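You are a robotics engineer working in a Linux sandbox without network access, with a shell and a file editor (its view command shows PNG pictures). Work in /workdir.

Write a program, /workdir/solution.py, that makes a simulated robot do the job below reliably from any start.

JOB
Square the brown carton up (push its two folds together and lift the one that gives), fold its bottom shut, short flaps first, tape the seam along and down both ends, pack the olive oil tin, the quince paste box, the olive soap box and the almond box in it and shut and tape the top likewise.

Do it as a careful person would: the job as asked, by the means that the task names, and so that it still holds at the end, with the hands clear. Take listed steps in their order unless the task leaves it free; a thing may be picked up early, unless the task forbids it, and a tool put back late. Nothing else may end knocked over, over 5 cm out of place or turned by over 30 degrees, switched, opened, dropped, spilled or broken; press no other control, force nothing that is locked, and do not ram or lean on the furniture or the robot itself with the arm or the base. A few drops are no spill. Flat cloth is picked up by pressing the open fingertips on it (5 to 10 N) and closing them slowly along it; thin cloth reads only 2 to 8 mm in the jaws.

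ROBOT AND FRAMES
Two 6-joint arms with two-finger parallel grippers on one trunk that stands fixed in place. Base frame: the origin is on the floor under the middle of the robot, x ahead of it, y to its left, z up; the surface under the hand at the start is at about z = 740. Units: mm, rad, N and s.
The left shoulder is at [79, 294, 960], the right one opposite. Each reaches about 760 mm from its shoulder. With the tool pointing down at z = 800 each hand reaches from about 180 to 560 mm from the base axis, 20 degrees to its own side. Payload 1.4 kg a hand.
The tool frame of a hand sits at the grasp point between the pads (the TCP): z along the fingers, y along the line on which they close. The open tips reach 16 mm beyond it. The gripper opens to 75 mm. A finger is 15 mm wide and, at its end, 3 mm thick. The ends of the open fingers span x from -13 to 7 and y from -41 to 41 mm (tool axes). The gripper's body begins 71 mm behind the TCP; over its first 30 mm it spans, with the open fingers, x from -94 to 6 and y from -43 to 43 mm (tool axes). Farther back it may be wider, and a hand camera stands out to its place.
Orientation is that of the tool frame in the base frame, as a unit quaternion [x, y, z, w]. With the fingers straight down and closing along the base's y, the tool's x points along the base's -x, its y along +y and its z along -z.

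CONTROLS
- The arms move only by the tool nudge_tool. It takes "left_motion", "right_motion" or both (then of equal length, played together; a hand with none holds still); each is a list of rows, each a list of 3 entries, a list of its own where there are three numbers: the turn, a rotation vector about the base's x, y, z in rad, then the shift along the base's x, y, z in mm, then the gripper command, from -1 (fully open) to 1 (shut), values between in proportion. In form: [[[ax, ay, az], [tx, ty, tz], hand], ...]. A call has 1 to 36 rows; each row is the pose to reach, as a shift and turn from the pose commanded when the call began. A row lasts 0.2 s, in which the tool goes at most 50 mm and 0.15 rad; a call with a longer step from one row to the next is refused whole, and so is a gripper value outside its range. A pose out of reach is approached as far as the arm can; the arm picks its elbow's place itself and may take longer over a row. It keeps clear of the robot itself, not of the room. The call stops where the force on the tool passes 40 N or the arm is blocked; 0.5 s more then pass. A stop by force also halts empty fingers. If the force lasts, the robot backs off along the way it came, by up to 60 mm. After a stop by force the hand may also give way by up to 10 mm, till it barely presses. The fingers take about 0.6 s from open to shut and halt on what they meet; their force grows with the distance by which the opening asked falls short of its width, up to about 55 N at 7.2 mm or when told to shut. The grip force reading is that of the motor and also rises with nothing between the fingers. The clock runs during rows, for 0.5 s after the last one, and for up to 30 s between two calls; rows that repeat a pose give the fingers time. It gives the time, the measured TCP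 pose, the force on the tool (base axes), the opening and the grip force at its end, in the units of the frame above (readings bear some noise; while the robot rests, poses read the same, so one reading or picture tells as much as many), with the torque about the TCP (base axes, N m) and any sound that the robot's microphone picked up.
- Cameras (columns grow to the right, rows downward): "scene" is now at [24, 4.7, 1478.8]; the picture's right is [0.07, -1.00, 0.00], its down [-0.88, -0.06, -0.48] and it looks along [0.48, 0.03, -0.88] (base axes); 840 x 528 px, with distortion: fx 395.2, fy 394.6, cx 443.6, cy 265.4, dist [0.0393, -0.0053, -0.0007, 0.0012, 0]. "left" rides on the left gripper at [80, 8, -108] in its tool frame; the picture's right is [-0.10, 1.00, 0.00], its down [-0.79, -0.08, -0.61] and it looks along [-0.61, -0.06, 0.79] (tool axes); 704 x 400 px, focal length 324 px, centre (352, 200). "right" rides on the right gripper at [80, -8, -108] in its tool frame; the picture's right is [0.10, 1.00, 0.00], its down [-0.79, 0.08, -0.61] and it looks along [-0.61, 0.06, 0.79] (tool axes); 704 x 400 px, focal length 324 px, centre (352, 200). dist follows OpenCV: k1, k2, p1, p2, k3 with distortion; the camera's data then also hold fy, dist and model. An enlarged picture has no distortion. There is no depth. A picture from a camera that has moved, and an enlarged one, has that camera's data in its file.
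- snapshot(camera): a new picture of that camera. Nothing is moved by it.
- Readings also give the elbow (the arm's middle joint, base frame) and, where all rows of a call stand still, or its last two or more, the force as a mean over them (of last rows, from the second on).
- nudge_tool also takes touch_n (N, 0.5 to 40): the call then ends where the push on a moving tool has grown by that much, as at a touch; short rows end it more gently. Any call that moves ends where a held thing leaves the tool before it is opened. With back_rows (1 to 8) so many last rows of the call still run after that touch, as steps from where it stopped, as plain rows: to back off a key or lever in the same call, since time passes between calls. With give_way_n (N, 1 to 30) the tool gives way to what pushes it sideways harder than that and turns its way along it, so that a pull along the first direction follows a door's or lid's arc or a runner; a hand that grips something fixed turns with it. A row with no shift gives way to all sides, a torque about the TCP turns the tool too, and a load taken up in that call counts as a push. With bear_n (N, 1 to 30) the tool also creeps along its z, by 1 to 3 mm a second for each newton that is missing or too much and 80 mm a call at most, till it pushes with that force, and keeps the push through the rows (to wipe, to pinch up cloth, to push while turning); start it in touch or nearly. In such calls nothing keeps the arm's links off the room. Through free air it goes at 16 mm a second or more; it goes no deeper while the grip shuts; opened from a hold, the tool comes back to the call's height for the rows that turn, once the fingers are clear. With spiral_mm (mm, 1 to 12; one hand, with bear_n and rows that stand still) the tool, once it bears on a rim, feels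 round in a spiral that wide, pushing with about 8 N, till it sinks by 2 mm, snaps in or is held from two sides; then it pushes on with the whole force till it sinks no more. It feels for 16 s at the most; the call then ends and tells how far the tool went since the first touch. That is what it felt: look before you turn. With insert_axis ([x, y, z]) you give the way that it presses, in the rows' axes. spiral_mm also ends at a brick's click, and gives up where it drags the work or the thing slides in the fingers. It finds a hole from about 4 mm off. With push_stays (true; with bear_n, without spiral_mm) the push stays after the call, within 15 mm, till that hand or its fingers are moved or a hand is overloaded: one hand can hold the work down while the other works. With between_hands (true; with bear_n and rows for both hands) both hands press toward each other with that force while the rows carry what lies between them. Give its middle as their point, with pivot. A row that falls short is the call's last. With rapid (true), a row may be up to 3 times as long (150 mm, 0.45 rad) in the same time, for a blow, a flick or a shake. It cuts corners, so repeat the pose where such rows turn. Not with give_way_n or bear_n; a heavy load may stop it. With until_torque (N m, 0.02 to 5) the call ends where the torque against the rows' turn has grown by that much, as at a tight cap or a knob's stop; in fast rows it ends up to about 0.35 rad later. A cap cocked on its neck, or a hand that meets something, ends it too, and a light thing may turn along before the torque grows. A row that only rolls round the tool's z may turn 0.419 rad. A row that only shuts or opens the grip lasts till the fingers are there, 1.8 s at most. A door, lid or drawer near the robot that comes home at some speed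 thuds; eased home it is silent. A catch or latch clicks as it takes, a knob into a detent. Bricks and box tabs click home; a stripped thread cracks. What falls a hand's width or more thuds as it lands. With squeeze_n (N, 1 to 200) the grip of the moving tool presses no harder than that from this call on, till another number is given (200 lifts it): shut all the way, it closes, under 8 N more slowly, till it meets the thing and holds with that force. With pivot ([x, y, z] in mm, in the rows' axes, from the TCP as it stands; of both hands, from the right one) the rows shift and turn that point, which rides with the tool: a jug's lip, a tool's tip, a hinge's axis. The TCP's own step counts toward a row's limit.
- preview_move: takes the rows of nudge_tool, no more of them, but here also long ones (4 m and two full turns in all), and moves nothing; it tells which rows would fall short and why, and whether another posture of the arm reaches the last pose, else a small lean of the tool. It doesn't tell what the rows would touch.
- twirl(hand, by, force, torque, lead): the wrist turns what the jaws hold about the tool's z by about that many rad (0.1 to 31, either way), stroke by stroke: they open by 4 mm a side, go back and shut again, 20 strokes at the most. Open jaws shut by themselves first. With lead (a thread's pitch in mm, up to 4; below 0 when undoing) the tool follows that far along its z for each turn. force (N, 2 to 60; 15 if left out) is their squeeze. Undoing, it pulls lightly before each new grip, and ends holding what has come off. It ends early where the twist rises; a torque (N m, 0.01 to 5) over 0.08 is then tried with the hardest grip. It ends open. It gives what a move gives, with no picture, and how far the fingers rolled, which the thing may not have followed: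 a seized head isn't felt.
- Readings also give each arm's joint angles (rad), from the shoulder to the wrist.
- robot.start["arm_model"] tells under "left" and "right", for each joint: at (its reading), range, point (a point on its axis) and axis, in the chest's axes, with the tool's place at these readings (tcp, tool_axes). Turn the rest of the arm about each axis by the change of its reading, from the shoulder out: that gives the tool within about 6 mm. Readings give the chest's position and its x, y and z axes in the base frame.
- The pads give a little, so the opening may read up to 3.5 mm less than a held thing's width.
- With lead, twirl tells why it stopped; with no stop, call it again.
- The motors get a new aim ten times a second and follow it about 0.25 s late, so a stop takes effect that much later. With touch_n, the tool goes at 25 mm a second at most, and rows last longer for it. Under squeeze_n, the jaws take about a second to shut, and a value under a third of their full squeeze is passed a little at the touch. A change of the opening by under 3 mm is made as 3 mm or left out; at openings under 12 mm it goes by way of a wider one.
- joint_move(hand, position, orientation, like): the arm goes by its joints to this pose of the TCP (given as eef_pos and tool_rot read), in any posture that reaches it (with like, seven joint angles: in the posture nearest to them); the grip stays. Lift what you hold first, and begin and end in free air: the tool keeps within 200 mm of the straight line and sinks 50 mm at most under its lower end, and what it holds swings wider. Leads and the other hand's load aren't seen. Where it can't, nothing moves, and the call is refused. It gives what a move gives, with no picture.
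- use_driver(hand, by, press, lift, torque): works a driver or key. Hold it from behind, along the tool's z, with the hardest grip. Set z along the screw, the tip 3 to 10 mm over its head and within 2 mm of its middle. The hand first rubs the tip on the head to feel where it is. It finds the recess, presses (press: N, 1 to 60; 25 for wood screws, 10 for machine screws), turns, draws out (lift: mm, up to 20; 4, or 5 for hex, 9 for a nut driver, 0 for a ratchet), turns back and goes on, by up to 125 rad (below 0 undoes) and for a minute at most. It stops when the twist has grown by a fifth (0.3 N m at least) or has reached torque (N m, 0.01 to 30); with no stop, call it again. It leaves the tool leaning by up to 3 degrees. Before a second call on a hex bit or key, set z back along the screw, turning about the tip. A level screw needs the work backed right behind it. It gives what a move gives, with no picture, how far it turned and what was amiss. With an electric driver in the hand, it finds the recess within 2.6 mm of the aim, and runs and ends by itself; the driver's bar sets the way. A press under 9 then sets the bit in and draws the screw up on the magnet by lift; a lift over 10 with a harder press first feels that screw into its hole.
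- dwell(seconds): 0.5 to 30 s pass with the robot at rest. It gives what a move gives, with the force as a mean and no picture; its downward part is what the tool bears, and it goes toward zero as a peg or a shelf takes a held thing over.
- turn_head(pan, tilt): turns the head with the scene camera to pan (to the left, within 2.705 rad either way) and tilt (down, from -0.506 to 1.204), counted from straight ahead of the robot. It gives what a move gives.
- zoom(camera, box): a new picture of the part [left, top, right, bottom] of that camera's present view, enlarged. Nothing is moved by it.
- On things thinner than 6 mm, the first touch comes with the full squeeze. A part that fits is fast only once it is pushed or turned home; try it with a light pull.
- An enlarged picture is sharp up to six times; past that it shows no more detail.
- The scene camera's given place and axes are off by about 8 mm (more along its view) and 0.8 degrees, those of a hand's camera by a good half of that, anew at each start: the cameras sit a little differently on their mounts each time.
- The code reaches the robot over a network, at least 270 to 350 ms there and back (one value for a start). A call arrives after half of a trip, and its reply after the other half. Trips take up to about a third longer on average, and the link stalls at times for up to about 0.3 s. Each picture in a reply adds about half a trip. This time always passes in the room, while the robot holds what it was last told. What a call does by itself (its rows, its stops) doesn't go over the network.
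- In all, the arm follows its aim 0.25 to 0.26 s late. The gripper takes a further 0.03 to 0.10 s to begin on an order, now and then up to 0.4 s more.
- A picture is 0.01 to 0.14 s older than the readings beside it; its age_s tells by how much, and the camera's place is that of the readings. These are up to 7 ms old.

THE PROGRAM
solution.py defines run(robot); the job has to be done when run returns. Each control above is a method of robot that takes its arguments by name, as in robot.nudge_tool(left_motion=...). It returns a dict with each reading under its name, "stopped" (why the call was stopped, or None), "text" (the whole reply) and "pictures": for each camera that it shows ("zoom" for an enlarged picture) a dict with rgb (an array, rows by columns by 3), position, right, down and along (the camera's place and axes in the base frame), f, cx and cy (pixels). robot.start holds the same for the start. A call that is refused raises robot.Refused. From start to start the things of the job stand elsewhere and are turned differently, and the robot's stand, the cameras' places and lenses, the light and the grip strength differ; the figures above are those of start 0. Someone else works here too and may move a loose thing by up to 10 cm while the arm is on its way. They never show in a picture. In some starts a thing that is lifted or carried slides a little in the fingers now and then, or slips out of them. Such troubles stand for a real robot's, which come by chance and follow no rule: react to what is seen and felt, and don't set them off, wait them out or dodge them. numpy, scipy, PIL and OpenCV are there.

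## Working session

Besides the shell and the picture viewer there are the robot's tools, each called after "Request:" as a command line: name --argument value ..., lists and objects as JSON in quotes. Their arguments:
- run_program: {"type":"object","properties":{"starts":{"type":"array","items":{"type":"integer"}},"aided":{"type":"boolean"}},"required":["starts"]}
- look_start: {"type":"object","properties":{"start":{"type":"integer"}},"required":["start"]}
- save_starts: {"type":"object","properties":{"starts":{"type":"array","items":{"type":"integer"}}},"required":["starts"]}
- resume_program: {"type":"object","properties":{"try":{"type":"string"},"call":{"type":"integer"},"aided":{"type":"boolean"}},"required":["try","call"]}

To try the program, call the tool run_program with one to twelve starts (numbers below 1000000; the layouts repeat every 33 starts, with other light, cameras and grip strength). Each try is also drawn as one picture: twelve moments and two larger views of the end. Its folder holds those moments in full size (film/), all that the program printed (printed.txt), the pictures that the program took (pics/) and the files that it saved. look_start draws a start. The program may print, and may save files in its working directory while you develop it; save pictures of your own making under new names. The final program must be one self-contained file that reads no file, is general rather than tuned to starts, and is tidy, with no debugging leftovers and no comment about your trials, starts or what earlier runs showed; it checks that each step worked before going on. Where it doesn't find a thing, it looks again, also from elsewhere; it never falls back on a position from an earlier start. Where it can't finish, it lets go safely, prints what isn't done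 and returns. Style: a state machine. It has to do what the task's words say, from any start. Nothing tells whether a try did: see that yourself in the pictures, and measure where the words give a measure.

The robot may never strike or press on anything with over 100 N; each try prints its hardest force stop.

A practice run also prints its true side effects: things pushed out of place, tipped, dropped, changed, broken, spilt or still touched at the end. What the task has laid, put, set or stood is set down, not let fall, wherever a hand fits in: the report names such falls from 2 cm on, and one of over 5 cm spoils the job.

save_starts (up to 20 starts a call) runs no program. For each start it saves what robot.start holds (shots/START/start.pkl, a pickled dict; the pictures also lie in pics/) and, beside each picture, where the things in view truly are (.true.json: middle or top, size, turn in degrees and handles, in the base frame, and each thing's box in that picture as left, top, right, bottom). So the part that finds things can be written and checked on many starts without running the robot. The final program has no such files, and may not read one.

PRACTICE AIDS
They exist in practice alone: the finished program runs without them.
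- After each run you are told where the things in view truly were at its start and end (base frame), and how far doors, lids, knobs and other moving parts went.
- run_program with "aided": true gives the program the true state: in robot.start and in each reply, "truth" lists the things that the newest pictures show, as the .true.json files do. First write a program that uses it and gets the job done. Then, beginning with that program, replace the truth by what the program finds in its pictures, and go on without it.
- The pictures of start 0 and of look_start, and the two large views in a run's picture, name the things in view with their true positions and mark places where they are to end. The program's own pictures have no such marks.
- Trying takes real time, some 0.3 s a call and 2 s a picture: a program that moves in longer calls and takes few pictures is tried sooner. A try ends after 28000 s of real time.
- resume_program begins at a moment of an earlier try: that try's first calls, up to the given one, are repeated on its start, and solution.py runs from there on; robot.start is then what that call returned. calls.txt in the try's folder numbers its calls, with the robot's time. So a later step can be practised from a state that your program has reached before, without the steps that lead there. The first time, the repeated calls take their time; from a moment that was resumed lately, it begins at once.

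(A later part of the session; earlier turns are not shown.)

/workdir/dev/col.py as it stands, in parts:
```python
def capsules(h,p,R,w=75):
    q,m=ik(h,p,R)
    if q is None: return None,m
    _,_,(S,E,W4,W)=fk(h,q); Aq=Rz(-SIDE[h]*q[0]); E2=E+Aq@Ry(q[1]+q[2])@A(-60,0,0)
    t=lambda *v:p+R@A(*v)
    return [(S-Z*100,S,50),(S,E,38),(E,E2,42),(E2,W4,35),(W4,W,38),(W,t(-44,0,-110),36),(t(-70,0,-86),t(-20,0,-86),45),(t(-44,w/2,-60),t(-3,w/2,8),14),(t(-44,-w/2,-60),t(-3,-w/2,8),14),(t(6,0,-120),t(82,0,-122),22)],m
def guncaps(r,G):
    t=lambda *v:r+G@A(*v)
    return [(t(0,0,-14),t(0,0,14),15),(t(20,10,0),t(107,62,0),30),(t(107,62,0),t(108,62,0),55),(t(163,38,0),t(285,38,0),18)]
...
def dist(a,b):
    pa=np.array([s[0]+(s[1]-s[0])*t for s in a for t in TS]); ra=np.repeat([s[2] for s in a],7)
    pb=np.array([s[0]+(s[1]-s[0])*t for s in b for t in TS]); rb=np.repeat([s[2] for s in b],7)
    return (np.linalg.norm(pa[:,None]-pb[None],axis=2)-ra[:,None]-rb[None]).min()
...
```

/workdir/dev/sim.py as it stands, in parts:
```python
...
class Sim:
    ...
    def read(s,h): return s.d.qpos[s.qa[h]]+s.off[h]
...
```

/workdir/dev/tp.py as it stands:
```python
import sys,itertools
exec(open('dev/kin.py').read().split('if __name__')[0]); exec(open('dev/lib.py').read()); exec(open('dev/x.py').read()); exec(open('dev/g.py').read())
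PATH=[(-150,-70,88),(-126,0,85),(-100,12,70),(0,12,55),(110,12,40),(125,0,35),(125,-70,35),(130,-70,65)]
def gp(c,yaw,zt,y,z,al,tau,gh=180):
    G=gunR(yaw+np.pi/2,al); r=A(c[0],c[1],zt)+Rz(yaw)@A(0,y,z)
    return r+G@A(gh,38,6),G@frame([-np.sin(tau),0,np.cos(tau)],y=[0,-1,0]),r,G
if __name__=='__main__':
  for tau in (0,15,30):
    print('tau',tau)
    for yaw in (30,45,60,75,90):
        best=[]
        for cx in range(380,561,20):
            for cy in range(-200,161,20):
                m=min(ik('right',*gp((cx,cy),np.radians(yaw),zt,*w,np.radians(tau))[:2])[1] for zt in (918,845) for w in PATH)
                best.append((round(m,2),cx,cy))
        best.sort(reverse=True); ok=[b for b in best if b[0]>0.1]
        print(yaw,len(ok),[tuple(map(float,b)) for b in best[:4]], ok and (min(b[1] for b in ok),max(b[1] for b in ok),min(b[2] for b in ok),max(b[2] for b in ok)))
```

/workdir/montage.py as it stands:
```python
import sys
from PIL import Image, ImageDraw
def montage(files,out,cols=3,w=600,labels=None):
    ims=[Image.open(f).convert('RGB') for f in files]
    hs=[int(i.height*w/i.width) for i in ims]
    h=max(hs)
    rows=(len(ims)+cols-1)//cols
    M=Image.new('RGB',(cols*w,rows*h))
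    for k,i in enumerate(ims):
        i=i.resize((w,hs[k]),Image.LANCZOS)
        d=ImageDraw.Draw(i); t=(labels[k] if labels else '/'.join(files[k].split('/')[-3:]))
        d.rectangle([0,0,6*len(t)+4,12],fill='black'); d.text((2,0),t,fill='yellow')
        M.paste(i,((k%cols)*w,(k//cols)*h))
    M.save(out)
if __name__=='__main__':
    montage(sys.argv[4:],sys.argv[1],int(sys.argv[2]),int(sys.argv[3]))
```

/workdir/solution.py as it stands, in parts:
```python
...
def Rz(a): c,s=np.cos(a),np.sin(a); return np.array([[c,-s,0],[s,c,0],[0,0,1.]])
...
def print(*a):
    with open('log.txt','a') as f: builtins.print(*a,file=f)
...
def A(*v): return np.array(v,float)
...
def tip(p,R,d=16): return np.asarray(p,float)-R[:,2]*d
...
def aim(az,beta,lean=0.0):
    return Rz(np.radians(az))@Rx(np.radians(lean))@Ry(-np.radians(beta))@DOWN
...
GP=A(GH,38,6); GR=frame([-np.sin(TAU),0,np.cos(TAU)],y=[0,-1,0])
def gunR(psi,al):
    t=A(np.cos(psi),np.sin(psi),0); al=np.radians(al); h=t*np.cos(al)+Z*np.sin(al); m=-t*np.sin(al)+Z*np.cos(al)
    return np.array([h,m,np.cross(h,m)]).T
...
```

```bash
cd /workdir; cat dev/x.py dev/g.py
```

```text
Z=A(0,0,1);X=A(1,0,0);Y=A(0,1,0)
def T(b,n): return b.truth['brown carton'+(' '+n if n else '')]
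def clampR(hand,pitch,beta=1.0,Yw=np.eye(3)):
    n=A(0,-SIDE[hand],0); d=A(np.cos(pitch),0,-np.sin(pitch))
    return Yw@frame(n*np.sin(beta)+d*np.cos(beta),x=n)
def jpath(b,hand,p,R,g=None,n=8):
    q0=ik(hand,b.p[hand],b.R[hand])[0]; q1,m=ik(hand,p,R)
    if m<0.02: print('!! jpath',hand,m)
    return [fk(hand,q0+(q1-q0)*t)[:2]+(g,) for t in np.linspace(0,1,n+1)[1:]]
def square(b,overs=(142,)):
    tl,tr,F=0.7,0.0,24
    b.snap(); c=A(*T(b,'')['centre']); a=np.radians(T(b,'')['yaw']); u=A(np.cos(a),np.sin(a),0)
    Yw=Rz(a+np.pi/2)
    RL=Yw@Rx(-tl)@DOWN; RR=Yw@Rx(tr)@DOWN
    pl=c-u*125; pr=c+u*275; pl[2]=pr[2]=770
    b.move(left=[(tip(pl,RL)+Z*50,RL,SHUT),(tip(pl,RL),)],right=[(tip(pr,RR)+Z*50,RR,SHUT),(tip(pr,RR),)],hold=1)
    for h in SIDE:
        b.move(**{h:(b.p[h]-[0,0,45],)},speed=20,touch_n=5); b.show('touch',h)
    L0,R0=b.p['left']+u*14,b.p['right']-u*14
    b.move(left=press('left',L0,RL,u*3+[0,0,-3]),right=press('right',R0,RR,-u*3+[0,0,-1]),speed=40,hold=1)
    b.move(left=press('left',L0,RL,u*F+[0,0,-3]),right=press('right',R0,RR,-u*F),speed=60,hold=1); b.show('push')
    b.move(right=press('right',R0+[0,0,35],RR,-u*F+[0,0,2]),speed=30,hold=1); b.show('lift')
    b.snap(); b.carton()
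    c=A(*T(b,'')['centre']); H=c+u*110+[0,0,2]
    def at(deg,k=1,off=0):
        th=np.radians(deg); R=Yw@Rx(-np.interp(deg,[60,120],[0,0.5]))@Ry(-np.interp(deg,[30,100],[0,0.55]))@DOWN
        e=u*np.cos(th)+Z*np.sin(th); t=-u*np.sin(th)+Z*np.cos(th)
        p=H+e*152+R[:,2]*np.interp(deg,[20,90],[10,16])-R[:,1]*(8+off)
        F=-e*np.interp(deg,[20,50,90,115,140],[10,5,3,5,3])+t*np.interp(deg,[90,115],[1.5,2.5])
        return press('right',tip(p,R),R,F*k)
    RL2=Yw@Rx(-1.1)@DOWN; Lt=L0+RL[:,2]*16
    b.move(left=press('left',L0,RL,u*10+[0,0,-3]),right=at(22),speed=60)
    b.move(left=press('left',L0,RL,u*5+[0,0,-3]),right=[at(d) for d in (30,40,50)],speed=60)
    b.move(left=press('left',tip(Lt,RL2),RL2,u*2+[0,0,-3]),right=[at(d) for d in (60,70,80,90)],speed=80)
    b.move(right=[at(d) for d in (100,110,122)],speed=80)
    b.move(left=[(b.p['left']-u*20+Z*15,),(b.p['left']-u*170+Z*80,)])
    b.move(right=[at(d) for d in np.linspace(122,overs[0],5)],speed=60,hold=2); b.snap(); b.carton('over'); b.show('over','right')
    b.move(right=[at(d,0) for d in np.linspace(overs[0],70,7)[1:]]+[at(70,0,30)],speed=80,hold=2); b.snap(); b.carton('free')
def turn(b,c,yaw,z1,F=6):
    """c: middle of the walls; lifts and turns near side up; z1: height of middle afterwards"""
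    Yw=Rz(yaw); p0,p1=np.radians(25),np.radians(115)
    def pose(h,pitch,cc,gap,F):
        R=clampR(h,pitch,1.0,Yw); n=Yw@A(0,-SIDE[h],0)
        return press(h,tip(cc-n*(113+gap),R,17),R,n*F)+(OPEN,)
    b.move(**{h:jpath(b,h,*pose(h,p0,c+Z*60,50,0)) for h in SIDE})
    b.move(**{h:pose(h,p0,c,15,0) for h in SIDE},hold=1); b.show('beside'); b.snap(); b.carton()
    b.move(**{h:pose(h,p0,c,0,F) for h in SIDE},speed=40,hold=1); b.show('clamp'); b.snap(); b.carton()
    up=A(c[0],c[1],TABLE+165)
    b.move(**{h:[pose(h,p0,up,0,F)]+[pose(h,p,up,0,F) for p in np.linspace(p0,p1,7)[1:4]] for h in SIDE},speed=80,turn=0.4); b.snap(); b.carton('mid')
    b.move(**{h:[pose(h,p,up,0,F) for p in np.linspace(p0,p1,7)[4:]] for h in SIDE},speed=80,turn=0.4,hold=1); b.show('turned'); b.snap(); b.carton('turned')
    dn=A(c[0],c[1],z1)
    b.move(**{h:pose(h,p1,dn,0,F) for h in SIDE},speed=40,hold=1); b.show('down'); b.snap(); b.carton('down')
    b.move(**{h:[pose(h,p1,dn,0,0),pose(h,p1,dn,40,0)] for h in SIDE},speed=60,hold=1); b.snap(); b.carton('free')
def Rp(p): return Ry(-(np.pi/2-np.radians(p)))@DOWN
def stand(b,c,yaw,cf,yaw1=0,sq=8):
    """c: middle of the lying sleeve; cf: middle (x,y) of the standing one"""
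    Yw=Rz(yaw); c=A(c[0],c[1],TABLE)
    def near(h,back,up): 
        R=Yw@Rp(20); return tip(c+Yw@A(-92-back,111.5*SIDE[h],64+up),R),R
    b.move(**{h:jpath(b,h,*near(h,42,110),opening(45)) for h in SIDE})
    b.move(**{h:[near(h,40,10),near(h,0,0)] for h in SIDE},speed=100,hold=1); b.show('at')
    b.move(**{h:(None,None,SHUT) for h in SIDE},hold=3,squeeze_n=sq); b.show('shut'); b.snap(); b.carton('shut')
    if min(b.width(h) for h in SIDE)<1.5: raise SystemExit('missed')
    P0=c+Yw@A(120,0,0); P1=A(cf[0],cf[1],TABLE)-Rz(yaw1)@X*77
    def pose(h,rho,pitch,lift=0):
        t=min(rho/55,1); W=Rz(yaw+(yaw1-yaw)*t); R=W@Rp(pitch)
        g=P0+(P1-P0)*t+W@Ry(np.radians(rho))@A(-215,111.5*SIDE[h],68)+Z*lift
        return tip(g,R),R
    b.move(**{h:[pose(h,r,20+r,np.interp(r,[0,10,45,55],[5,15,15,-2])) for r in np.linspace(0,55,8)] for h in SIDE},speed=100,turn=0.4,hold=1); b.show('55'); b.snap(); b.carton('55')
    for h in SIDE:
        b.move(**{h:[(None,None,opening(20))]*3+[pose(h,55,38,-2),(None,None,SHUT)]},hold=4); b.show('regrip',h)
    b.snap(); b.carton('regripped')
    b.move(**{h:[pose(h,r,r-17,-2) for r in np.linspace(55,90,5)] for h in SIDE},speed=80,hold=1); b.show('90'); b.snap(); b.carton('90')
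    b.move(**{h:(None,None,opening(45)) for h in SIDE},hold=3,squeeze_n=200)
    W=Rz(yaw1)
    b.move(**{h:[(b.p[h]+W@[-25,0,70],W@Rp(58)),(b.p[h]+W@[-40,70*SIDE[h],70],W@Rp(50))] for h in SIDE},speed=80,hold=1); b.snap(); b.carton('free')
def finger(h,t,least=0.0,margin=0.2):
    """the most upright tool that reaches t with its tips"""
    d=A(t[0]-60,t[1]-300*SIDE[h],0); d=unit(d)
    for tilt in np.arange(least,1.2,0.05):
        R=rot(np.cross(d,Z),tilt)@Rz(np.arctan2(d[1],d[0]))@DOWN
        if ik(h,tip(t,R),R)[1]>margin: break
    return tip(t,R),R
def drag(b,c,yaw,c1,yaw1,F=5):
    def pts(t):
        m=c+(c1-c)*t; a=yaw+(yaw1-yaw)*t; u=A(np.cos(a),np.sin(a),0)
        return {'left':m-u*60,'right':m+u*180}
    def pose(h,t,z,F):
        q=pts(t)[h]; p,R=finger(h,A(q[0],q[1],z),0.3); return press(h,p,R,-Z*F)+(SHUT,)
    b.move(**{h:jpath(b,h,*pose(h,0,830,0)) for h in SIDE})
    b.move(**{h:pose(h,0,750,F) for h in SIDE},speed=80,hold=1); b.show('on')
    b.move(**{h:[pose(h,t,750,F) for t in np.linspace(0,1,6)[1:]] for h in SIDE},speed=80,hold=1); b.show('dragged')
    b.move(**{h:pose(h,1,850,0) for h in SIDE},speed=100); b.snap(); b.carton('dragged')
def park(b,name,to):
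    t=b.truth[name]; c=A(*t['centre']); a=(t['yaw']+90)%180-90; R=Rz(np.radians(a))@DOWN
    b.move(left=[(c+Z*100,R,OPEN),(c+Z*10,)],hold=1)
    b.move(left=(None,None,SHUT),hold=4,squeeze_n=20)
    d=A(to[0],to[1],c[2])
    b.move(left=[(c+Z*65,),(d+Z*65,),(d+Z*8,)],hold=1)
    b.move(left=(None,None,OPEN),hold=3,squeeze_n=200); b.move(left=(b.p['left']+Z*100,))
def mid(b):
    """middle of the standing carton and its yaw from the truth"""
    f,k=A(*T(b,'')['centre']),A(*T(b,'back wall')['centre'])
    return (f+k)/2,np.radians(T(b,'')['yaw']+90)
def sideR(h,beta,lean=0.0):
    """tool pointing inward and down, camera outward, fingers closing along x"""
    return Ry(-lean)@frame(A(0,-SIDE[h]*np.sin(beta),-np.cos(beta)),x=Y*SIDE[h])
def carton_tools(c,yaw,zh):
    Yw=Rz(yaw); O=A(c[0],c[1],zh)
    def put(h,p,R,F=(0,0,0),w=0,which=0):
        """the near (-1) or far (1) fingertip, or their middle, at p (carton axes)"""
        R=Yw@R; p=O+Yw@np.asarray(p,float); s=np.sign(R[:,1]@Yw@X)
        t=p-R[:,1]*s*which*(w/2+1.5)
        return press(h,tip(t,R),R,Yw@np.asarray(F,float),p)+(opening(w),)
    return put
def arc(hinge,n,deg,r,off=0):
    a=np.radians(deg); out=Z*np.sin(a)-n*np.cos(a)
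    return hinge+(Z*np.cos(a)+n*np.sin(a))*r+out*(4+off),out
def shorts(b,c,yaw,zh,over=130):
    put=carton_tools(c,yaw,zh)
    def pose(h,deg,F=0,off=0,r=58):
        n=-Y*SIDE[h]; p,out=arc(-n*112-Z*3.5,n,deg,r,off)
        return put(h,p,sideR(h,np.interp(deg,[0,45,90,135],[0.9,0.75,0.55,0.45]),np.interp(deg,[0,90],[0.35,0.12])),-out*F)
    b.move(**{h:[(b.p[h]+[0,SIDE[h]*50,10],)] for h in SIDE})
    b.move(**{h:jpath(b,h,*pose(h,0,0,30)) for h in SIDE},hold=1)
    b.move(**{h:[pose(h,d,np.interp(d,[0,40],[2,4])) for d in np.linspace(0,over,10)] for h in SIDE},speed=80,hold=12); b.snap(); b.carton('over')
    b.move(**{h:[pose(h,d) for d in np.linspace(over,90,4)]+[pose(h,90,0,50,20)] for h in SIDE},speed=100,hold=1); b.snap(); b.carton('free')
def crease(b,c,yaw,zh):
    put=carton_tools(c,yaw,zh); B=0.88
    def fork(h,x,z,lean,w,F=0,back=0,which=-1,y=80):
        R=sideR(h,B,lean); return put(h,A(x,y*SIDE[h],z)-R[:,2]*back,R,-Z*F,w,which)
    b.move(**{h:[fork(h,45,5,0.3,75,0,75)] for h in SIDE},hold=1)
    b.move(**{h:[fork(h,45,5,0.3,75)]+[fork(h,np.interp(t,[0,0.25],[50,63]),np.interp(t,[0.5,1],[-10,-4]),np.interp(t,[0,0.6,1],[0.3,0.85,1.2]),np.interp(t,[0,0.25,0.75],[75,62,10]),2) for t in np.linspace(0,1,16)] for h in SIDE},speed=80,hold=2); b.snap(); b.carton('pinch'); b.show('pinch')
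def longs(b,c,yaw,zh,ys=78):
    put=carton_tools(c,yaw,zh); B=0.88
    def grip(h,deg,r,beta,w,F=0,back=0):
        R=sideR(h,beta,np.radians(deg+2)); p,out=arc(A(77,ys*SIDE[h],0),-X,deg,r,-4); return put(h,p-R[:,2]*back,R,-Z*F,w)
    b.move(right=grip('right',59,10,B,0),hold=3,squeeze_n=12)
    b.move(left=[grip('left',59,10,B,18),grip('left',59,20,1.25,18),grip('left',59,46,1.25,18)],speed=60)
    b.move(left=(None,None,SHUT),hold=4,squeeze_n=12); b.snap(); b.carton('shallow'); b.show('shallow')
    b.move(right=[grip('right',59,12,B,24)]*2+[grip('right',56,20,1.1,30,0,10),grip('right',56,25,1.1,36,0,80)],speed=80,squeeze_n=200); b.snap(); b.carton('out')
    b.move(left=[grip('left',d,46,1.25,0,F) for d,F in ((62,3),(67,4),(72,5))],speed=60,hold=1); b.snap(); b.carton('72'); b.show('72','left')
    def far(deg,lean,w,F=0,beta=B):
        p,out=arc(A(77,ys,0),-X,deg,46); return put('left',p,sideR('left',beta,lean),-Z*F,w,1)
    b.move(left=[far(np.interp(t,[0,0.5,1],[72,74,90]),np.interp(t,[0,0.5,1],[1.25,0.4,-0.12]),np.interp(t,[0,0.45],[8,46]),np.interp(t,[0,0.5,1],[6,7,11]),np.interp(t,[0.3,0.8],[1.25,B])) for t in np.linspace(0,1,15)],speed=80,hold=1,squeeze_n=200); b.snap(); b.carton('far'); b.show('far','left')
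    b.move(left=[far(90,-0.12,w,11) for w in np.linspace(40,0,6)])
    def near(deg,F=0,off=0,y=ys-60,r=54):
        p,out=arc(A(-77,y,0),X,deg,r,off); return put('right',p,sideR('right',B,np.interp(deg,[0,90],[0.7,0.25])),-out*F)
    b.move(right=[near(0,0,35,-170),near(0,0,25)],speed=140)
    b.move(right=[near(d,np.interp(d,[0,40],[2,4])) for d in np.linspace(0,45,4)],speed=80,hold=1); b.snap(); b.carton('45')
    b.move(right=[near(d,np.interp(d,[45,90],[4,8])) for d in np.linspace(45,90,4)],speed=80,hold=1); b.snap(); b.carton('90'); b.show('90')
    hold=put('left',A(0,ys,4),sideR('left',B),-Z*14,60)
    b.move(left=[far(90,-0.12,w,11) for w in np.linspace(10,60,6)]+[hold],speed=80,hold=1)
    b.move(right=[near(90,0,15),near(90,0,70,-150)],speed=100,hold=1); b.snap(); b.carton('held'); b.show('held','left')
def opposed(b,c,yaw,zh,Fs=(2,5),degs=np.linspace(0,90,10),ys=22,r=56):
    put=carton_tools(c,yaw,zh)
    def pose(h,deg,F=0,off=0,y=ys):
        s=SIDE[h]; p,out=arc(A(77*s,y*s,0),-X*s,deg,r,off)
        lean=-s*np.interp(deg,[0,90],[0.4,0.15])
        if h=='right': return put(h,p,Rp(np.interp(deg,[0,90],[35,55])),-out*F,30)
        return put(h,p,sideR(h,0.85,lean),-out*F)
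    return pose
def swing(b,c,yaw,c1,yaw1,zh,h='left'):
    def pose(t,w,back=0):
        put=carton_tools(A(*c[:2])+(A(*c1[:2])-A(*c[:2]))*t,yaw+(yaw1-yaw)*t,zh); R=sideR(h,0.85)
        return put(h,A(-77,0,45)-R[:,2]*back,R,w=w)
    b.move(**{h:jpath(b,h,*pose(0,50,70))+[pose(0,50)]},hold=1)
    b.move(**{h:pose(0,0)},hold=4,squeeze_n=15)
    b.move(**{h:[pose(t,0) for t in np.linspace(0,1,6)[1:]]},speed=80,turn=0.4,hold=1)
    b.move(**{h:[pose(1,40)]*3+[pose(1,40,70)]},squeeze_n=200); b.snap(); b.carton('swung'); b.want=(c1,yaw1)
def aim(az,beta,lean=0.0):
    return Rz(np.radians(az))@Rx(np.radians(lean))@Ry(-np.radians(beta))@DOWN
def shorts(b,c,yaw,zh,over=152):
    put=carton_tools(c,yaw,zh); I=np.interp
    def pose(h,deg,F=0,off=0,r=None):
        n=-Y*SIDE[h]; p,out=arc(-n*112-Z*3.5,n,deg,r or I(deg,[90,150],[56,46]),off)
        az=-90 if h=='left' else I(deg,[0,90],[55,65])
        return put(h,p,aim(az,I(deg,[0,45,90,150],[52,43,32,18])),-out*F)
    b.move(**{h:jpath(b,h,*pose(h,0,0,30)) for h in SIDE},hold=1)
    b.move(**{h:[pose(h,d,I(d,[0,15,50,90,150],[0,6,5,4,6])) for d in np.linspace(0,over,12)] for h in SIDE},speed=80,hold=15); b.snap(); b.carton('over'); b.show('over')
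    b.move(**{h:[pose(h,d) for d in np.linspace(over,90,4)]+[pose(h,80,0,60,30)] for h in SIDE},speed=100,hold=1); b.snap(); b.carton('free')
def shut(b,c,yaw,zh,B=76):
    put=carton_tools(c,yaw,zh); I=np.interp
    def pinch(deg,w,F=0,Fx=0,back=0):
        p,out=arc(A(77,85+back,0),-X,deg,34,-4); return put('left',p,Ry(-np.radians(deg))@aim(-90,B),-Z*F-X*Fx-Y*F*0.08,w)
    def prod(x,y,z,F=0): return put('right',A(x,y,z),aim(80,55),-Z*F)
    def near(deg,F=0,off=0,y=55,r=48,down=0):
        p,out=arc(A(-77,y,0),X,deg,r,off); return put('right',p,aim(0,I(deg,[0,90],[55,48])),-out*F-Z*down)
    b.move(left=jpath(b,'left',*pinch(0,50,back=65)),right=jpath(b,'right',*prod(-20,-62,45)),hold=1)
    b.move(left=pinch(0,50),right=prod(-20,-62,20),speed=80,hold=1)
    b.move(left=pinch(0,0),hold=4,squeeze_n=40)
    b.move(left=pinch(0,0,7),right=prod(-20,-62,-12,2),speed=80,hold=1); b.snap(); b.carton('pinch'); b.show('pinch')
    b.move(left=[pinch(d,0,7) for d in np.linspace(0,84,8)[1:]]+[pinch(84,0,8)],speed=80,turn=0.5,hold=1); b.snap(); b.carton('rolled'); b.show('rolled','left')
    b.move(right=[prod(-20,-70,60),near(0,0,0,-60,140),near(0,0,50,-20,130),near(0,0,35,20,70),near(0,0,25)],hold=1)
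    ds=[0,5,10,15,20,35,50,65]; Fs=[0,4,8,12,15,11,8,6]; ff=[0,3,7,10,10,7,5,3]
    b.move(right=[near(d,F) for d,F in zip(ds,Fs)],left=[pinch(84,0,8,F) for F in ff],speed=60,hold=10); b.snap(); b.carton('near'); b.show('near')
    b.move(right=near(65,0,down=6),left=[pinch(84,0,6),pinch(60,0,4),pinch(46,0,1)],speed=100,hold=1)
    b.move(left=pinch(46,30),hold=3,squeeze_n=200); b.move(left=pinch(46,30,back=60),right=near(90,0,down=10,y=40),hold=8); b.snap(); b.carton('out')
    b.move(right=[near(90,0,0),near(60,0,5),near(45,0,55)],speed=100,hold=1); b.snap(); b.carton('free')
def astride(b,c,yaw,zh,y=70,F=14):
    put=carton_tools(c,yaw,zh)
    def at(x,z,F=0): return put('left',A(x,y,z),aim(-90,50),-Z*F,75)
    b.move(left=jpath(b,'left',*at(-5,90)),hold=1)
    b.move(left=[at(-5,45),at(0,8,6),at(0,4,F)],speed=80,hold=1); b.snap(); b.carton('astride'); b.show('astride','left')
TAU=np.radians(15); GH=180.
GP=A(GH,38,6); GR=frame([-np.sin(TAU),0,np.cos(TAU)],y=[0,-1,0])
def gunR(psi,al):
    t=A(np.cos(psi),np.sin(psi),0); al=np.radians(al); h=t*np.cos(al)+Z*np.sin(al); m=-t*np.sin(al)+Z*np.cos(al)
    return np.array([h,m,np.cross(h,m)]).T
def lying(yaw):
    h=-A(np.cos(yaw),np.sin(yaw),0); m=A(-np.sin(yaw),np.cos(yaw),0)
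    return np.array([h,m,np.cross(h,m)]).T
def load(hand,p,R,loads):
    """commanded pose for the tool at (p,R) pushing with forces at points"""
    q,m=ik(hand,p,R); assert q is not None,(hand,p,R)
    w=sum(np.r_[np.asarray(F,float),np.cross((np.asarray(at)-p)/1000,F)] for F,at in loads)
    return fk(hand,q+jac(hand,q).T@w/STIFF)[:2]
GW=4.3
def gunpose(roller,G,F=(0,0,0),w=1):
    return load('right',roller+G@GP,G@GR,[(F,roller),(Z*GW*w,roller+G@A(130,45,0))])
def roller_now(b):
    G=b.ori('right')@GR.T; return b.pos('right')-G@GP,G
def gshow(b,tag):
    r,G=roller_now(b); print(f"{tag} t{b.r['t']:.0f} roller{r} al{np.degrees(np.arctan2(G[2,0],G[2,1])):.1f} k{G[:,2]*100} F{b.force('right')} T{A(*b.r['right_torque'])*10} w{b.width('right')}")
def gun_pick(b,c,yaw):
    L=lying(yaw); roller=A(c[0],c[1],769)-L@A(141,51,0); p=roller+L@GP
    for d in np.arange(0,0.6,0.02):
        R=Rz(d)@L@GR
        if min(ik('right',p+Z*z,R)[1] for z in (0,100))>0.05: break
    print('misalign',d,ik('right',p,R))
    b.move(right=jpath(b,'right',p+Z*100,R,OPEN,10),turn=0.73)
    b.move(right=(p,),speed=100,hold=1); b.settle(right=(p,R)); print(p); b.show('at','right'); b.snap('right')
    b.move(right=(None,None,SHUT),hold=4,squeeze_n=200); b.show('shut','right'); b.snap('right')
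    b.move(right=load('right',p+Z*100,R,[(Z*GW,roller+Z*100+L@A(130,45,0))]),speed=100,hold=2); b.show('up','right'); gshow(b,'up'); b.snap(); print(b.truth.get('green tape gun')); b.snap('right')
    b.mem['gun']=(p,R)
def tape_tools(c,yaw,zt):
    Yw=Rz(yaw); O=A(c[0],c[1],zt)
    def at(y,z,al,F=(0,0,0),x=0): return gunpose(O+Yw@A(x,y,z),gunR(yaw+np.pi/2,al),Yw@A(*F))+(SHUT,)
    return at
def where(b):
    if 'brown carton' in b.truth:
        t=T(b,''); a=np.radians(t['yaw']+90); b.mem['now']=(A(*t['centre'])+Rz(a)@X*76.7)[:2],a
    return b.mem['now']
def look(b,tag,z=True,zt=918):
    gshow(b,tag); p=b.snap(); b.carton(); g=b.truth.get('green tape gun'); m,yaw=where(b); O=A(m[0],m[1],zt)
    G=roller_now(b)[1]; psi=np.arctan2(G[1,2],G[0,2])+np.pi/2; off=None
    if g:
        d=A(*g['handles'][0])-g['centre']; al=np.degrees(np.arctan2(d[2],d@Rz(psi)@X)+0.152)
        G2=rot(Rz(psi)@X,np.radians(90-g['tilt']))@gunR(psi,al)
        r=A(*g['centre'])-G2@A(137,55,0); off=r-roller_now(b)[0]; print('    gun',Rz(-yaw)@(r-O),round(al),g['tilt'],'off',Rz(-yaw)@off,'L',Rz(-yaw)@b.force('left'),'R',Rz(-yaw)@b.force('right'))
    if z: zoomat(b.robot,'scene',p,O-Z*20,240)
    return off
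def swivel(b,c,yaw,c1,yaw1,zh,y=70):
    def pose(h,t,F,z=4):
        m=c+(c1-c)*t; a=yaw+(yaw1-yaw)*t
        if h=='left': return carton_tools(m,a,zh)('left',A(0,y,z),aim(-90,50),-Z*F,75)
        p,R=finger(h,A(m[0],m[1],zh)+Rz(a)@A(-25,-75,z),0.6); return press(h,p,R,-Z*F)+(SHUT,)
    b.move(right=jpath(b,'right',*pose('right',0,0,50)))
    b.move(right=pose('right',0,7),left=pose('left',0,10),speed=80,hold=1)
    b.move(**{h:[pose(h,t,F) for t in np.linspace(0,1.1,7)[1:]] for h,F in (('left',10),('right',7))},speed=60,turn=0.3,hold=1); b.snap(); b.carton('swivel'); b.show('swivel')
    b.move(right=pose('right',1.1,0,90),left=pose('left',1,12),speed=100,hold=1); b.snap(); b.carton('swivel')
def clamp(h,c,yaw,roll=0.0,F=0.0,gap=0.0,lift=0.0):
    Yw=Rz(yaw); s=SIDE[h]
    R=Yw@(Ry(np.radians(roll))@aim(-90,60) if h=='left' else aim(28,57,15))
    return press(h,tip(c+Yw@A(0,s*(115+gap),0),R),R,Yw@A(0,-s*F,lift))+(opening(60) if h=='left' else SHUT,)
def both(*poses): return {h:[clamp(h,*p) for p in poses] for h in SIDE}
def swivel(b,c,yaw,c1,yaw1,z,up=12,F=7):
    c=A(c[0],c[1],z); c1=A(c1[0],c1[1],z)
    b.move(**{h:jpath(b,h,*clamp(h,c+Z*70,yaw,0,0,45)) for h in SIDE})
    b.move(**both((c,yaw,0,0,20),(c,yaw,0,0,3)),speed=100,hold=1); b.show('beside')
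    b.move(**both((c,yaw,0,F)),speed=60,hold=1); b.show('clamp'); b.snap(); b.carton('clamp')
    b.move(**both((c+Z*up,yaw,0,F,0,1),*[(c+(c1-c)*t+Z*up,yaw+(yaw1-yaw)*t,0,F,0,1) for t in np.linspace(0,1,6)[1:]]),speed=80,turn=0.4,hold=1); b.snap(); b.carton('turned'); b.show('turned')
    b.move(**both((c1-Z*4,yaw1,0,F),(c1,yaw1,0,0),(c1,yaw1,0,0,20),(c1+Z*70,yaw1,0,0,25)),speed=80,hold=1); b.snap(); b.carton('free')
```

Request:
resume_program --try "069_start24" --call 113 --aided true

```text
start 24: the program crashed; ended at 251 s after 1 calls; force stops 0; side effects: produce carton back bottom is still touched; produce carton front bottom is still touched; parcel gun is still touched; picture: runs/071_start24/film.png
truly, at the start (base frame, mm): brown carton middle [476.0, -173.0, 742.0], turned -91.0 degrees; olive oil tin middle [433.0, 90.0, 759.0], turned -55.0 degrees; brown carton inside top [431.0, -172.0, 818.0], turned -91.0 degrees; quince paste box middle [453.0, 250.0, 756.0], turned -12.0 degrees; olive soap box middle [578.0, 66.0, 755.0], turned 79.0 degrees; almond box middle [581.0, 227.0, 759.0], turned -165.0 degrees; brown carton left bottom flap middle [391.0, -136.0, 748.0], turned to 0.0 degrees (shut 90.0, open 0.0); brown carton front bottom flap middle [387.0, -171.0, 742.0], turned to 0.0 degrees (shut 90.0, open 0.0); brown carton left wall middle [476.0, -137.0, 748.0], turned to 2.0 degrees (shut 90.0, open 0.0); brown carton back bottom flap middle [385.0, -321.0, 751.0], turned to 0.0 degrees (shut 90.0, open 0.0); brown carton back wall middle [474.0, -322.0, 751.0], turned to 178.0 degrees (shut 90.0, open 0.0); brown carton left top flap middle [561.0, -138.0, 748.0], turned to 0.0 degrees (shut 90.0, open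 0.0); brown carton front top flap middle [565.0, -174.0, 742.0], turned to 0.0 degrees (shut 90.0, open 0.0); brown carton back top flap middle [563.0, -323.0, 751.0], turned to 0.0 degrees (shut 90.0, open 0.0); green tape gun middle [520.0, -512.0, 769.0], turned 15.0 degrees
truly, at the end (base frame, mm): brown carton middle [384.0, -123.0, 866.0], turned -44.0 degrees; olive oil tin middle [346.0, 324.0, 759.0], turned -56.0 degrees; brown carton inside top [437.0, -68.0, 911.0], turned -44.0 degrees; quince paste box middle [453.0, 250.0, 756.0], turned -12.0 degrees; brown carton left bottom flap middle [386.0, -20.0, 910.0], turned to 94.3 degrees (shut 90.0, open 0.0); green tape gun middle [482.0, -104.0, 1079.0], turned -43.0 degrees; brown carton left wall middle [360.0, 7.0, 866.0], turned to 87.4 degrees (shut 90.0, open 0.0); brown carton front bottom flap middle [410.0, -96.0, 917.0], turned to 90.4 degrees (shut 90.0, open 0.0); brown carton back bottom flap middle [469.0, -45.0, 917.0], turned to 90.4 degrees (shut 90.0, open 0.0); brown carton back wall middle [496.0, -18.0, 866.0], turned to 92.6 degrees (shut 90.0, open 0.0); brown carton left top flap middle [360.0, 7.0, 782.0], turned to 0.0 degrees (shut 90.0, open 0.0); brown carton right bottom flap middle [494.0, -121.0, 911.0], turned to 92.8 degrees (shut 90.0, open 0.0); brown carton front top flap middle [384.0, -123.0, 778.0], turned to 0.1 degrees (shut 90.0, open 0.0); brown carton right wall middle [520.0, -149.0, 866.0], turned to 87.4 degrees (shut 90.0, open 0.0); leaflet middle [803.0, -86.0, 873.0], turned -89.0 degrees
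truly, parts that move: brown carton left bottom flap turns from 90 (shut) to 0 (open) degrees: 0 at the start, 0 to 94.4 on the way, 94.3 at the end; brown carton front bottom flap turns from 90 (shut) to 0 (open) degrees: 0 at the start, 0 to 90.4 on the way, 90.4 at the end; brown carton left wall turns from 90 (shut) to 0 (open) degrees: 2 at the start, 2 to 87.4 on the way, 87.4 at the end; brown carton back bottom flap turns from 90 (shut) to 0 (open) degrees: 0 at the start, 0 to 90.4 on the way, 90.4 at the end; brown carton back wall turns from 90 (shut) to 0 (open) degrees: 178 at the start, 92.6 to 178 on the way, 92.6 at the end; brown carton left top flap turns from 90 (shut) to 0 (open) degrees: 0 at the start, 0 to 0 on the way, 0 at the end; brown carton front top flap turns from 90 (shut) to 0 (open) degrees: 0 at the start, 0 to 0.5 on the way, 0.1 at the end; brown carton back top flap turns from 90 (shut) to 0 (open) degrees: 0 at the start, 0 to 1.6 on the way, 1.6 at the end
Traceback (most recent call last):
  File "solution.py", line 471, in run
    b.move(right=at(-50,12,74,(0,2,-11)),left=[hold(75,0,0),hold(100,0,0,40),side(60,0,0,45,100),side(0,0,0,45,100)],speed=120,hold=1)
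                                                                                                 ~~~~^^^^^^^^^^^^^^
  File "solution.py", line 468, in side
    def side(y,Fy=0,F=14,z=4,x=10): return put('left',A(x,y,z),aim(-150,45),(0,-Fy,-F),0)
                                           ~~~^^^^^^^^^^^^^^^^^^^^^^^^^^^^^^^^^^^^^^^^^^^
  File "solution.py", line 304, in put
    return press(h,tip(t,R),R,Yw@np.asarray(F,float),p)+(opening(w),)
           ~~~~~^^^^^^^^^^^^^^^^^^^^^^^^^^^^^^^^^^^^^^^
  File "solution.py", line 176, in press
    assert q is not None,(hand,p,R)
           ^^^^^^^^^^^^^
AssertionError: ('left', array([509.5,  15.1, 972.8]), array([[ 0.2,  1. , -0.2],
       [ 0.7, -0.2, -0.7],
       [-0.7,  0. , -0.7]]))
```

```bash
cd /workdir; cat dev/scan.py dev/dry.py dev/col.py dev/tp2.py; tail -30 runs/070_start24/log.txt | cut -c1-200
```

```text
import sys,os,numpy as np,builtins
sys.path.insert(0,'/workdir'); os.chdir('/tmp')
import solution as S
from solution import A,Rz,SIDE,Ro,Z,X,Y
S.print=lambda *a:None
class Rec(S.Bot):
    """records the least joint margin of the waypoints"""
    def __init__(s): s.m={h:9 for h in SIDE}; s.p={h:A(350,SIDE[h]*200,1000) for h in SIDE}; s.R={h:S.Rp(60) for h in SIDE}; s.g={h:0 for h in SIDE}; s.mem={}
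    def move(s,**k):
        for h in SIDE:
            if h in k:
                for w in ([k[h]] if isinstance(k[h],tuple) else k[h]):
                    w=tuple(w)+(None,None)
                    if w[0] is not None: s.p[h]=w[0]
                    if w[1] is not None: s.R[h]=w[1]
                    s.m[h]=min(s.m[h],S.ik(h,s.p[h],s.R[h])[1])
    def show(s,*a):pass
    def width(s,h): return 3
    snap=carton=show
def margin(f,*a):
    b=Rec()
    try: f(b,*a)
    except (AssertionError,TypeError): return '   out   '
    return '/'.join(f'{100*b.m[h]:4.0f}' if b.m[h]<9 else '    ' for h in SIDE)
"""dry run of solution.py with a perfect fake robot: reports reach trouble"""
import sys,pickle,os,numpy as np,json
sys.path.insert(0,'/workdir')
from scipy.spatial.transform import Rotation as Ro
os.chdir('/tmp')
import solution as S, builtins
S.print=lambda *a: builtins.print(*a) if a and str(a[0]).startswith('!!') else None
class Fake:
    class Refused(Exception): pass
    def __init__(s,p,R,truth):
        s.p=dict(p); s.R=dict(R); s.truth=truth; s.start=s.reply()
    def reply(s):
        r={'t':0.0,'stopped':None,'text':'','truth':s.truth,'pictures':{c:None for c in('scene','left','right')}}
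        for h in s.p: r.update({h+'_eef_pos':s.p[h],h+'_tool_rot':Ro.from_matrix(s.R[h]).as_quat(),h+'_grip_width':20,h+'_grip_force':0,h+'_contact_force':[0,0,0],h+'_torque':[0,0,0]})
        return r
    def snapshot(s,**k): return s.reply()
    def dwell(s,**k): return s.reply()
    def zoom(s,**k): return s.reply()
    def nudge_tool(s,**k):
        for h in s.p:
            if h+'_motion' in k: w=k[h+'_motion'][-1]; s.p[h]=s.p[h]+w[1]; s.R[h]=Ro.from_rotvec(w[0]).as_matrix()@s.R[h]
        return s.reply()
p,R,g,_=pickle.load(open('/workdir/runs/'+sys.argv[1],'rb'))
truth=[dict(name='brown carton',centre=[370,-43,866],yaw=-92,tilt=90),dict(name='brown carton back wall',centre=[524,-48,866]),dict(name='green tape gun',centre=[520,-512,769],yaw=15,handles=[[436,-553,769]])]
_mid=S.mid; S.mid=lambda b: getattr(b,'want',None) or _mid(b)
S.run(Fake(p,R,truth))
def capsules(h,p,R,w=75):
    q,m=ik(h,p,R)
    if q is None: return None,m
    _,_,(S,E,W4,W)=fk(h,q); Aq=Rz(-SIDE[h]*q[0]); E2=E+Aq@Ry(q[1]+q[2])@A(-60,0,0)
    t=lambda *v:p+R@A(*v)
    return [(S-Z*100,S,50),(S,E,38),(E,E2,42),(E2,W4,35),(W4,W,38),(W,t(-44,0,-110),36),(t(-70,0,-86),t(-20,0,-86),45),(t(-44,w/2,-60),t(-3,w/2,8),14),(t(-44,-w/2,-60),t(-3,-w/2,8),14),(t(6,0,-120),t(82,0,-122),22)],m
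def guncaps(r,G):
    t=lambda *v:r+G@A(*v)
    return [(t(0,0,-14),t(0,0,14),15),(t(20,10,0),t(107,62,0),30),(t(107,62,0),t(108,62,0),55),(t(163,38,0),t(285,38,0),18)]
TRUNK=[(A(0,0,860),A(0,0,1480),45)]
TS=np.linspace(0,1,7)
def dist(a,b):
    pa=np.array([s[0]+(s[1]-s[0])*t for s in a for t in TS]); ra=np.repeat([s[2] for s in a],7)
    pb=np.array([s[0]+(s[1]-s[0])*t for s in b for t in TS]); rb=np.repeat([s[2] for s in b],7)
    return (np.linalg.norm(pa[:,None]-pb[None],axis=2)-ra[:,None]-rb[None]).min()
def cloud(p,R,w=0):
    P=[]
    for s in (-1,1):
        for t in (0.3,0.6,1): P+=[(-13-79*t,s*(w/2+3+10*t),16-70*t),(7,s*(w/2+3+20*t),16-76*t)]
        P+=[(x,43*s,z) for x in (-94,-44,6) for z in (-73,-101)]
        P+=[(x,8+22*s,z) for x in (65,100) for z in (-105,-140)]
    P+=[(-44+36*np.cos(a),36*np.sin(a),z) for a in np.arange(0,6.2,0.78) for z in (-110,-166,-200)]
    return p+np.array(P)@R.T
def boxgap(P,lo,hi):
    d=np.maximum(lo-P,P-hi); return np.where((d>0).any(1),np.linalg.norm(np.maximum(d,0),axis=1),d.max(1)).min()
exec(open('dev/tp.py').read().rsplit('if __name__',1)[0]); exec(open('dev/col.py').read())
REST=[(-30,12,65),(40,12,55),(110,12,42),(125,0,40),(125,-70,40),(130,-70,65)]
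tau=np.radians(15)
for yaw in (20,30,45,60):
  out=[]
  for cx in range(400,541,35):
    for cy in range(-160,81,40):
        c=(cx,cy); Yw=Rz(np.radians(yaw)); res=[]
        m=min(ik('right',*gp(c,np.radians(yaw),zt,*w,tau)[:2])[1] for zt in (918,845) for w in PATH)
        if m<0.25: continue
        for zt in (918,845):
            gs=[]
            for w in REST:
                p,R,r,G=gp(c,np.radians(yaw),zt,*w,tau); gs+=capsules('right',p,R,22)[0]+guncaps(r,G)
            best=(-99,)
            for yc in (0,60):
              for az in (-90,-120,-150,-180):
                for be in (30,45,60):
                    R=Yw@aim(az,be); p=tip(A(cx,cy,zt)+Yw@A(58,yc,0),R); cs,ml=capsules('left',p,R,20)
                    if ml<0.2: continue
                    d=min(dist(cs[:7]+cs[9:],gs),dist(gs,TRUNK))
                    if d>best[0]: best=(int(d),yc,az,be,round(float(ml),2))
            res.append(best)
        out.append((min(res[0][0],res[1][0]),cx,cy,round(float(m),2),res))
  out.sort(reverse=True); print('yaw',yaw)
  for o in out[:7]: print('  ',o)
wall t271 roller[361.   -7.2 916.1] al31.4 k[73.  68.2 -3.3] F[ 0.6  1.  -2.5] T[3.5 2.6 0.8] w21.8
     c[414.0, -149.0, 866.0] y-40.0 t90 lw=87 lbf=94 ltf=0 bw=93 bbf=90 fbf=90 ftf=0 rbf=93 rw=87
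    gun [-10.1 127.7  -3.6] 29 87 off [-8.  -4.1 -1.8] L [-0.8 -0.5  1. ] R [ 1.2  0.2 -2.5]
down t274 roller[359.7 -23.8 863.2] al28.9 k[74.8 66.  -6.6] F[-1.2  0.5 -2.5] T[2.1 2.1 0. ] w21.8
     c[418.0, -154.0, 866.0] y-40.0 t90 lw=87 lbf=94 ltf=0 bw=93 bbf=90 fbf=90 ftf=0 rbf=93 rw=87
    gun [-18.4 126.9 -56.1] 27 86 off [-4.  -1.5 -1.4] L [-1.1  0.9  0.6] R [-0.4  1.2 -2.5]
MARK down t 273.7
cut t276 roller[367.4 -22.9 866.5] al37.8 k[75.2 65.8 -3.9] F[ 0.1  1.7 -5.6] T[ 2.1  1.4 -0.6] w21.8
     c[422.0, -158.0, 866.0] y-39.0 t90 lw=87 lbf=94 ltf=0 bw=93 bbf=90 fbf=90 ftf=0 rbf=93 rw=87
    gun [-11.1 127.6 -54.4] 36 87 off [-5.   0.2 -3. ] L [-1.   0.7  0.3] R [ 1.4  1.  -5.6]
cut t278 roller[371.2 -21.4 865.2] al47.9 k[75.3 65.8 -2.9] F[ 1.1  3.4 -4. ] T[ 2.2  0.7 -0.1] w21.8
     c[424.0, -159.0, 866.0] y-39.0 t90 lw=87 lbf=94 ltf=0 bw=93 bbf=90 fbf=90 ftf=0 rbf=93 rw=87
    gun [ -7.  127.6 -56.4] 47 88 off [-4.1 -0.1 -3.7] L [-1.2  0.8 -0.1] R [ 3.3  1.3 -4. ]
  >> ['heard: snap']
cut t280 roller[378.5 -17.1 864.1] al58.2 k[75.1 66.1 -0.9] F[ 0.2  3.7 -3.1] T[ 2.   0.8 -0.5] w21.8
     c[431.0, -165.0, 866.0] y-40.0 t90 lw=87 lbf=94 bw=93 bbf=90 fbf=90 ftf=0 rbf=93 rw=87
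    gun [ -2.3 136.4 -57. ] 57 89 off [-5.2  1.1 -3.1] L [ 0.1 -0.6  0.3] R [ 3.   2.2 -3.1]
cut t283 roller[384.  -12.2 865.1] al68.1 k[75.1 66.   1.2] F[ 0.   2.  -3.2] T[2.  0.3 0. ] w21.8
     c[439.0, -173.0, 866.0] y-41.0 t90 lw=87 lbf=94 ltf=0 bw=93 bbf=90 fbf=90 ftf=0 rbf=93 rw=87
    gun [  3.1 149.  -56.6] 68 90 off [-5.5  1.9 -3.7] L [-0.1  1.3 -0.2] R [ 1.5  1.3 -3.2]
off t286 roller[333.1  39.4 857.2] al70.7 k[68.7 72.6  1.1] F[-0.6 -3.1 -4.4] T[1.4 0.7 0.1] w21.8
     c[439.0, -173.0, 866.0] y-41.0 t90 lw=87 lbf=94 bw=93 bbf=90 fbf=90 ftf=0 rbf=93 rw=87
    gun [  7.  215.7 -65.6] 70 90 off [-7.1 -3.5 -4.8] L [-0.2  2.1  0.1] R [-2.7 -1.6 -4.4]
away t291 roller[ 516.3 -132.4 1046.8] al85.0 k[69.6 71.8  2.5] F[-5.  -0.4 -8.5] T[ 0.8 -0.5  0.3] w21.8
     c[439.0, -173.0, 866.0] y-41.0 t90 lw=87 lbf=94 ltf=0 bw=93 bbf=90 fbf=90 ftf=0 rbf=93 rw=87
    gun [  1.1 -28.4 127.4] 86 91 off [-3.6  3.3 -1.4] L [-1.8  1.1  0.1] R [-3.6  3.5 -8.5]
free t295 roller[ 516.5 -132.7 1047. ] al85.1 k[69.7 71.7  2.6] F[-3.8 -0.3 -8. ] T[ 0.8  0.2 -0.5] w21.8
     c[439.0, -173.0, 866.0] y-41.0 t90 lbf=94 lw=87 bbf=90 bw=93 ltf=0 fbf=90 rbf=93 rw=87 ftf=0
    gun [  1.1 -28.7 128.3] 86 91 off [-3.5  3.3 -0.7] L [-0.2 -0.3 -1.4] R [-2.7  2.7 -8. ]
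MARK taped t 294.8
```

```bash
cd /workdir; cat > /tmp/q.py <<'E'
import sys; sys.path.insert(0,'/workdir/dev')
from scan import *
from solution import *
import builtins; print=builtins.print
exec(open('/workdir/dev/col.py').read())
c=A(437,-68); yaw=np.radians(46); Yw=Rz(yaw); O=A(c[0],c[1],916.5)
def gp(y,z,al):
    G=gunR(yaw+np.pi/2,al); r=O+Yw@A(0,y,z); return capsules('right',r+G@GP,G@GR,22)[0]+guncaps(r,G)
gs={k:gp(*k) for k in [(-50,12,74),(10,12,56),(62,12,42),(95,14,38),(120,8,36),(129,-20,36),(129,-70,36),(129,-70,64)]}
for x,y,z,az,be in [(100,60,45,-150,45),(60,60,45,-150,45),(60,0,45,-150,45),(80,0,45,-150,55),(10,0,35,-150,45),(10,0,4,-150,45),(10,0,4,-150,55),(10,0,4,-135,50),(30,0,4,-135,55),(10,-30,4,-135,55),(10,-60,4,-135,55)]:
    R=Yw@aim(az,be); p=tip(O+Yw@A(x,y,z),R); cs,m=capsules('left',p,R,0)
    print((x,y,z,az,be),round(m,2),None if cs is None else [int(dist(cs,g)) for g in gs.values()])
E
python3 /tmp/q.py
```

```text
(100, 60, 45, -150, 45) 0.16 [86, 34, 28, 37, 26, 26, 40, 49]
(60, 60, 45, -150, 45) 0.31 [61, 0, -7, 12, 21, 25, 45, 16]
(60, 0, 45, -150, 45) -0.02 None
(80, 0, 45, -150, 55) 0.11 [57, 20, 44, 32, 33, 24, 17, 63]
(10, 0, 35, -150, 45) 0.35 [-4, -63, -8, -12, -12, -15, 6, 28]
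(10, 0, 4, -150, 45) 0.49 [-3, -68, -6, -11, -12, -13, 9, 15]
(10, 0, 4, -150, 55) 0.63 [12, -49, -7, 4, -1, 0, 22, 13]
(10, 0, 4, -135, 50) 0.85 [8, -64, -17, 16, 12, 19, 43, -1]
(30, 0, 4, -135, 55) 0.75 [26, -36, -7, 25, 19, 25, 47, 9]
(10, -30, 4, -135, 55) 0.78 [-8, -52, 6, 10, 0, 5, 30, 19]
(10, -60, 4, -135, 55) 0.79 [-33, -35, 14, -11, -12, -13, 9, 27]
```

```bash
cd /workdir; head -30 runs/070_start24/log.txt | cut -c1-200; ls runs/070_start24/pics; python3 montage.py m.png 3 520 $(ls runs/070_start24/pics/*zoom*.png | head -9)
```

```text
restored 069_start24/mark_264.6.pkl 265.4
edge t268 roller[339.9  41.3 908.5] al41.0 k[64.4 76.5 -0.6] F[ 0.1 -3.5 -3.5] T[ 1.6  1.9 -0.2] w21.8
     c[384.0, -123.0, 866.0] y-44.0 t90 lbf=94 bbf=90 bw=93 lw=87 fbf=90 rbf=93 ltf=0 rw=87 ftf=0
    gun [  6.1 141.6 -12.9] 39 89 off [-4.8 -4.2 -3.4] L [-0.6 -1.3 12.8] R [-2.4 -2.5 -3.5]
  >> ['heard: rip']
wall t271 roller[361.   -7.2 916.1] al31.4 k[73.  68.2 -3.3] F[ 0.6  1.  -2.5] T[3.5 2.6 0.8] w21.8
     c[414.0, -149.0, 866.0] y-40.0 t90 lw=87 lbf=94 ltf=0 bw=93 bbf=90 fbf=90 ftf=0 rbf=93 rw=87
    gun [-10.1 127.7  -3.6] 29 87 off [-8.  -4.1 -1.8] L [-0.8 -0.5  1. ] R [ 1.2  0.2 -2.5]
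down t274 roller[359.7 -23.8 863.2] al28.9 k[74.8 66.  -6.6] F[-1.2  0.5 -2.5] T[2.1 2.1 0. ] w21.8
     c[418.0, -154.0, 866.0] y-40.0 t90 lw=87 lbf=94 ltf=0 bw=93 bbf=90 fbf=90 ftf=0 rbf=93 rw=87
    gun [-18.4 126.9 -56.1] 27 86 off [-4.  -1.5 -1.4] L [-1.1  0.9  0.6] R [-0.4  1.2 -2.5]
MARK down t 273.7
cut t276 roller[367.4 -22.9 866.5] al37.8 k[75.2 65.8 -3.9] F[ 0.1  1.7 -5.6] T[ 2.1  1.4 -0.6] w21.8
     c[422.0, -158.0, 866.0] y-39.0 t90 lw=87 lbf=94 ltf=0 bw=93 bbf=90 fbf=90 ftf=0 rbf=93 rw=87
    gun [-11.1 127.6 -54.4] 36 87 off [-5.   0.2 -3. ] L [-1.   0.7  0.3] R [ 1.4  1.  -5.6]
cut t278 roller[371.2 -21.4 865.2] al47.9 k[75.3 65.8 -2.9] F[ 1.1  3.4 -4. ] T[ 2.2  0.7 -0.1] w21.8
     c[424.0, -159.0, 866.0] y-39.0 t90 lw=87 lbf=94 ltf=0 bw=93 bbf=90 fbf=90 ftf=0 rbf=93 rw=87
    gun [ -7.  127.6 -56.4] 47 88 off [-4.1 -0.1 -3.7] L [-1.2  0.8 -0.1] R [ 3.3  1.3 -4. ]
  >> ['heard: snap']
cut t280 roller[378.5 -17.1 864.1] al58.2 k[75.1 66.1 -0.9] F[ 0.2  3.7 -3.1] T[ 2.   0.8 -0.5] w21.8
     c[431.0, -165.0, 866.0] y-40.0 t90 lw=87 lbf=94 bw=93 bbf=90 fbf=90 ftf=0 rbf=93 rw=87
    gun [ -2.3 136.4 -57. ] 57 89 off [-5.2  1.1 -3.1] L [ 0.1 -0.6  0.3] R [ 3.   2.2 -3.1]
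cut t283 roller[384.  -12.2 865.1] al68.1 k[75.1 66.   1.2] F[ 0.   2.  -3.2] T[2.  0.3 0. ] w21.8
     c[439.0, -173.0, 866.0] y-41.0 t90 lw=87 lbf=94 ltf=0 bw=93 bbf=90 fbf=90 ftf=0 rbf=93 rw=87
    gun [  3.1 149.  -56.6] 68 90 off [-5.5  1.9 -3.7] L [-0.1  1.3 -0.2] R [ 1.5  1.3 -3.2]
off t286 roller[333.1  39.4 857.2] al70.7 k[68.7 72.6  1.1] F[-0.6 -3.1 -4.4] T[1.4 0.7 0.1] w21.8
     c[439.0, -173.0, 866.0] y-41.0 t90 lw=87 lbf=94 bw=93 bbf=90 fbf=90 ftf=0 rbf=93 rw=87
    gun [  7.  215.7 -65.6] 70 90 off [-7.1 -3.5 -4.8] L [-0.2  2.1  0.1] R [-2.7 -1.6 -4.4]
away t291 roller[ 516.3 -132.4 1046.8] al85.0 k[69.6 71.8  2.5] F[-5.  -0.4 -8.5] T[ 0.8 -0.5  0.3] w21.8
     c[439.0, -173.0, 866.0] y-41.0 t90 lw=87 lbf=94 ltf=0 bw=93 bbf=90 fbf=90 ftf=0 rbf=93 rw=87
159_zoom.json
159_zoom.png
160_scene.json
160_scene.png
162_scene.json
162_scene.png
164_scene.json
164_scene.png
166_scene.json
166_scene.png
168_scene.json
168_scene.png
170_scene.json
170_scene.png
172_scene.json
172_scene.png
174_scene.json
174_scene.png
176_scene.json
176_scene.png
178_scene.json
178_scene.png
179_zoom.json
179_zoom.png
181_scene.json
181_scene.png
182_zoom.json
182_zoom.png
```

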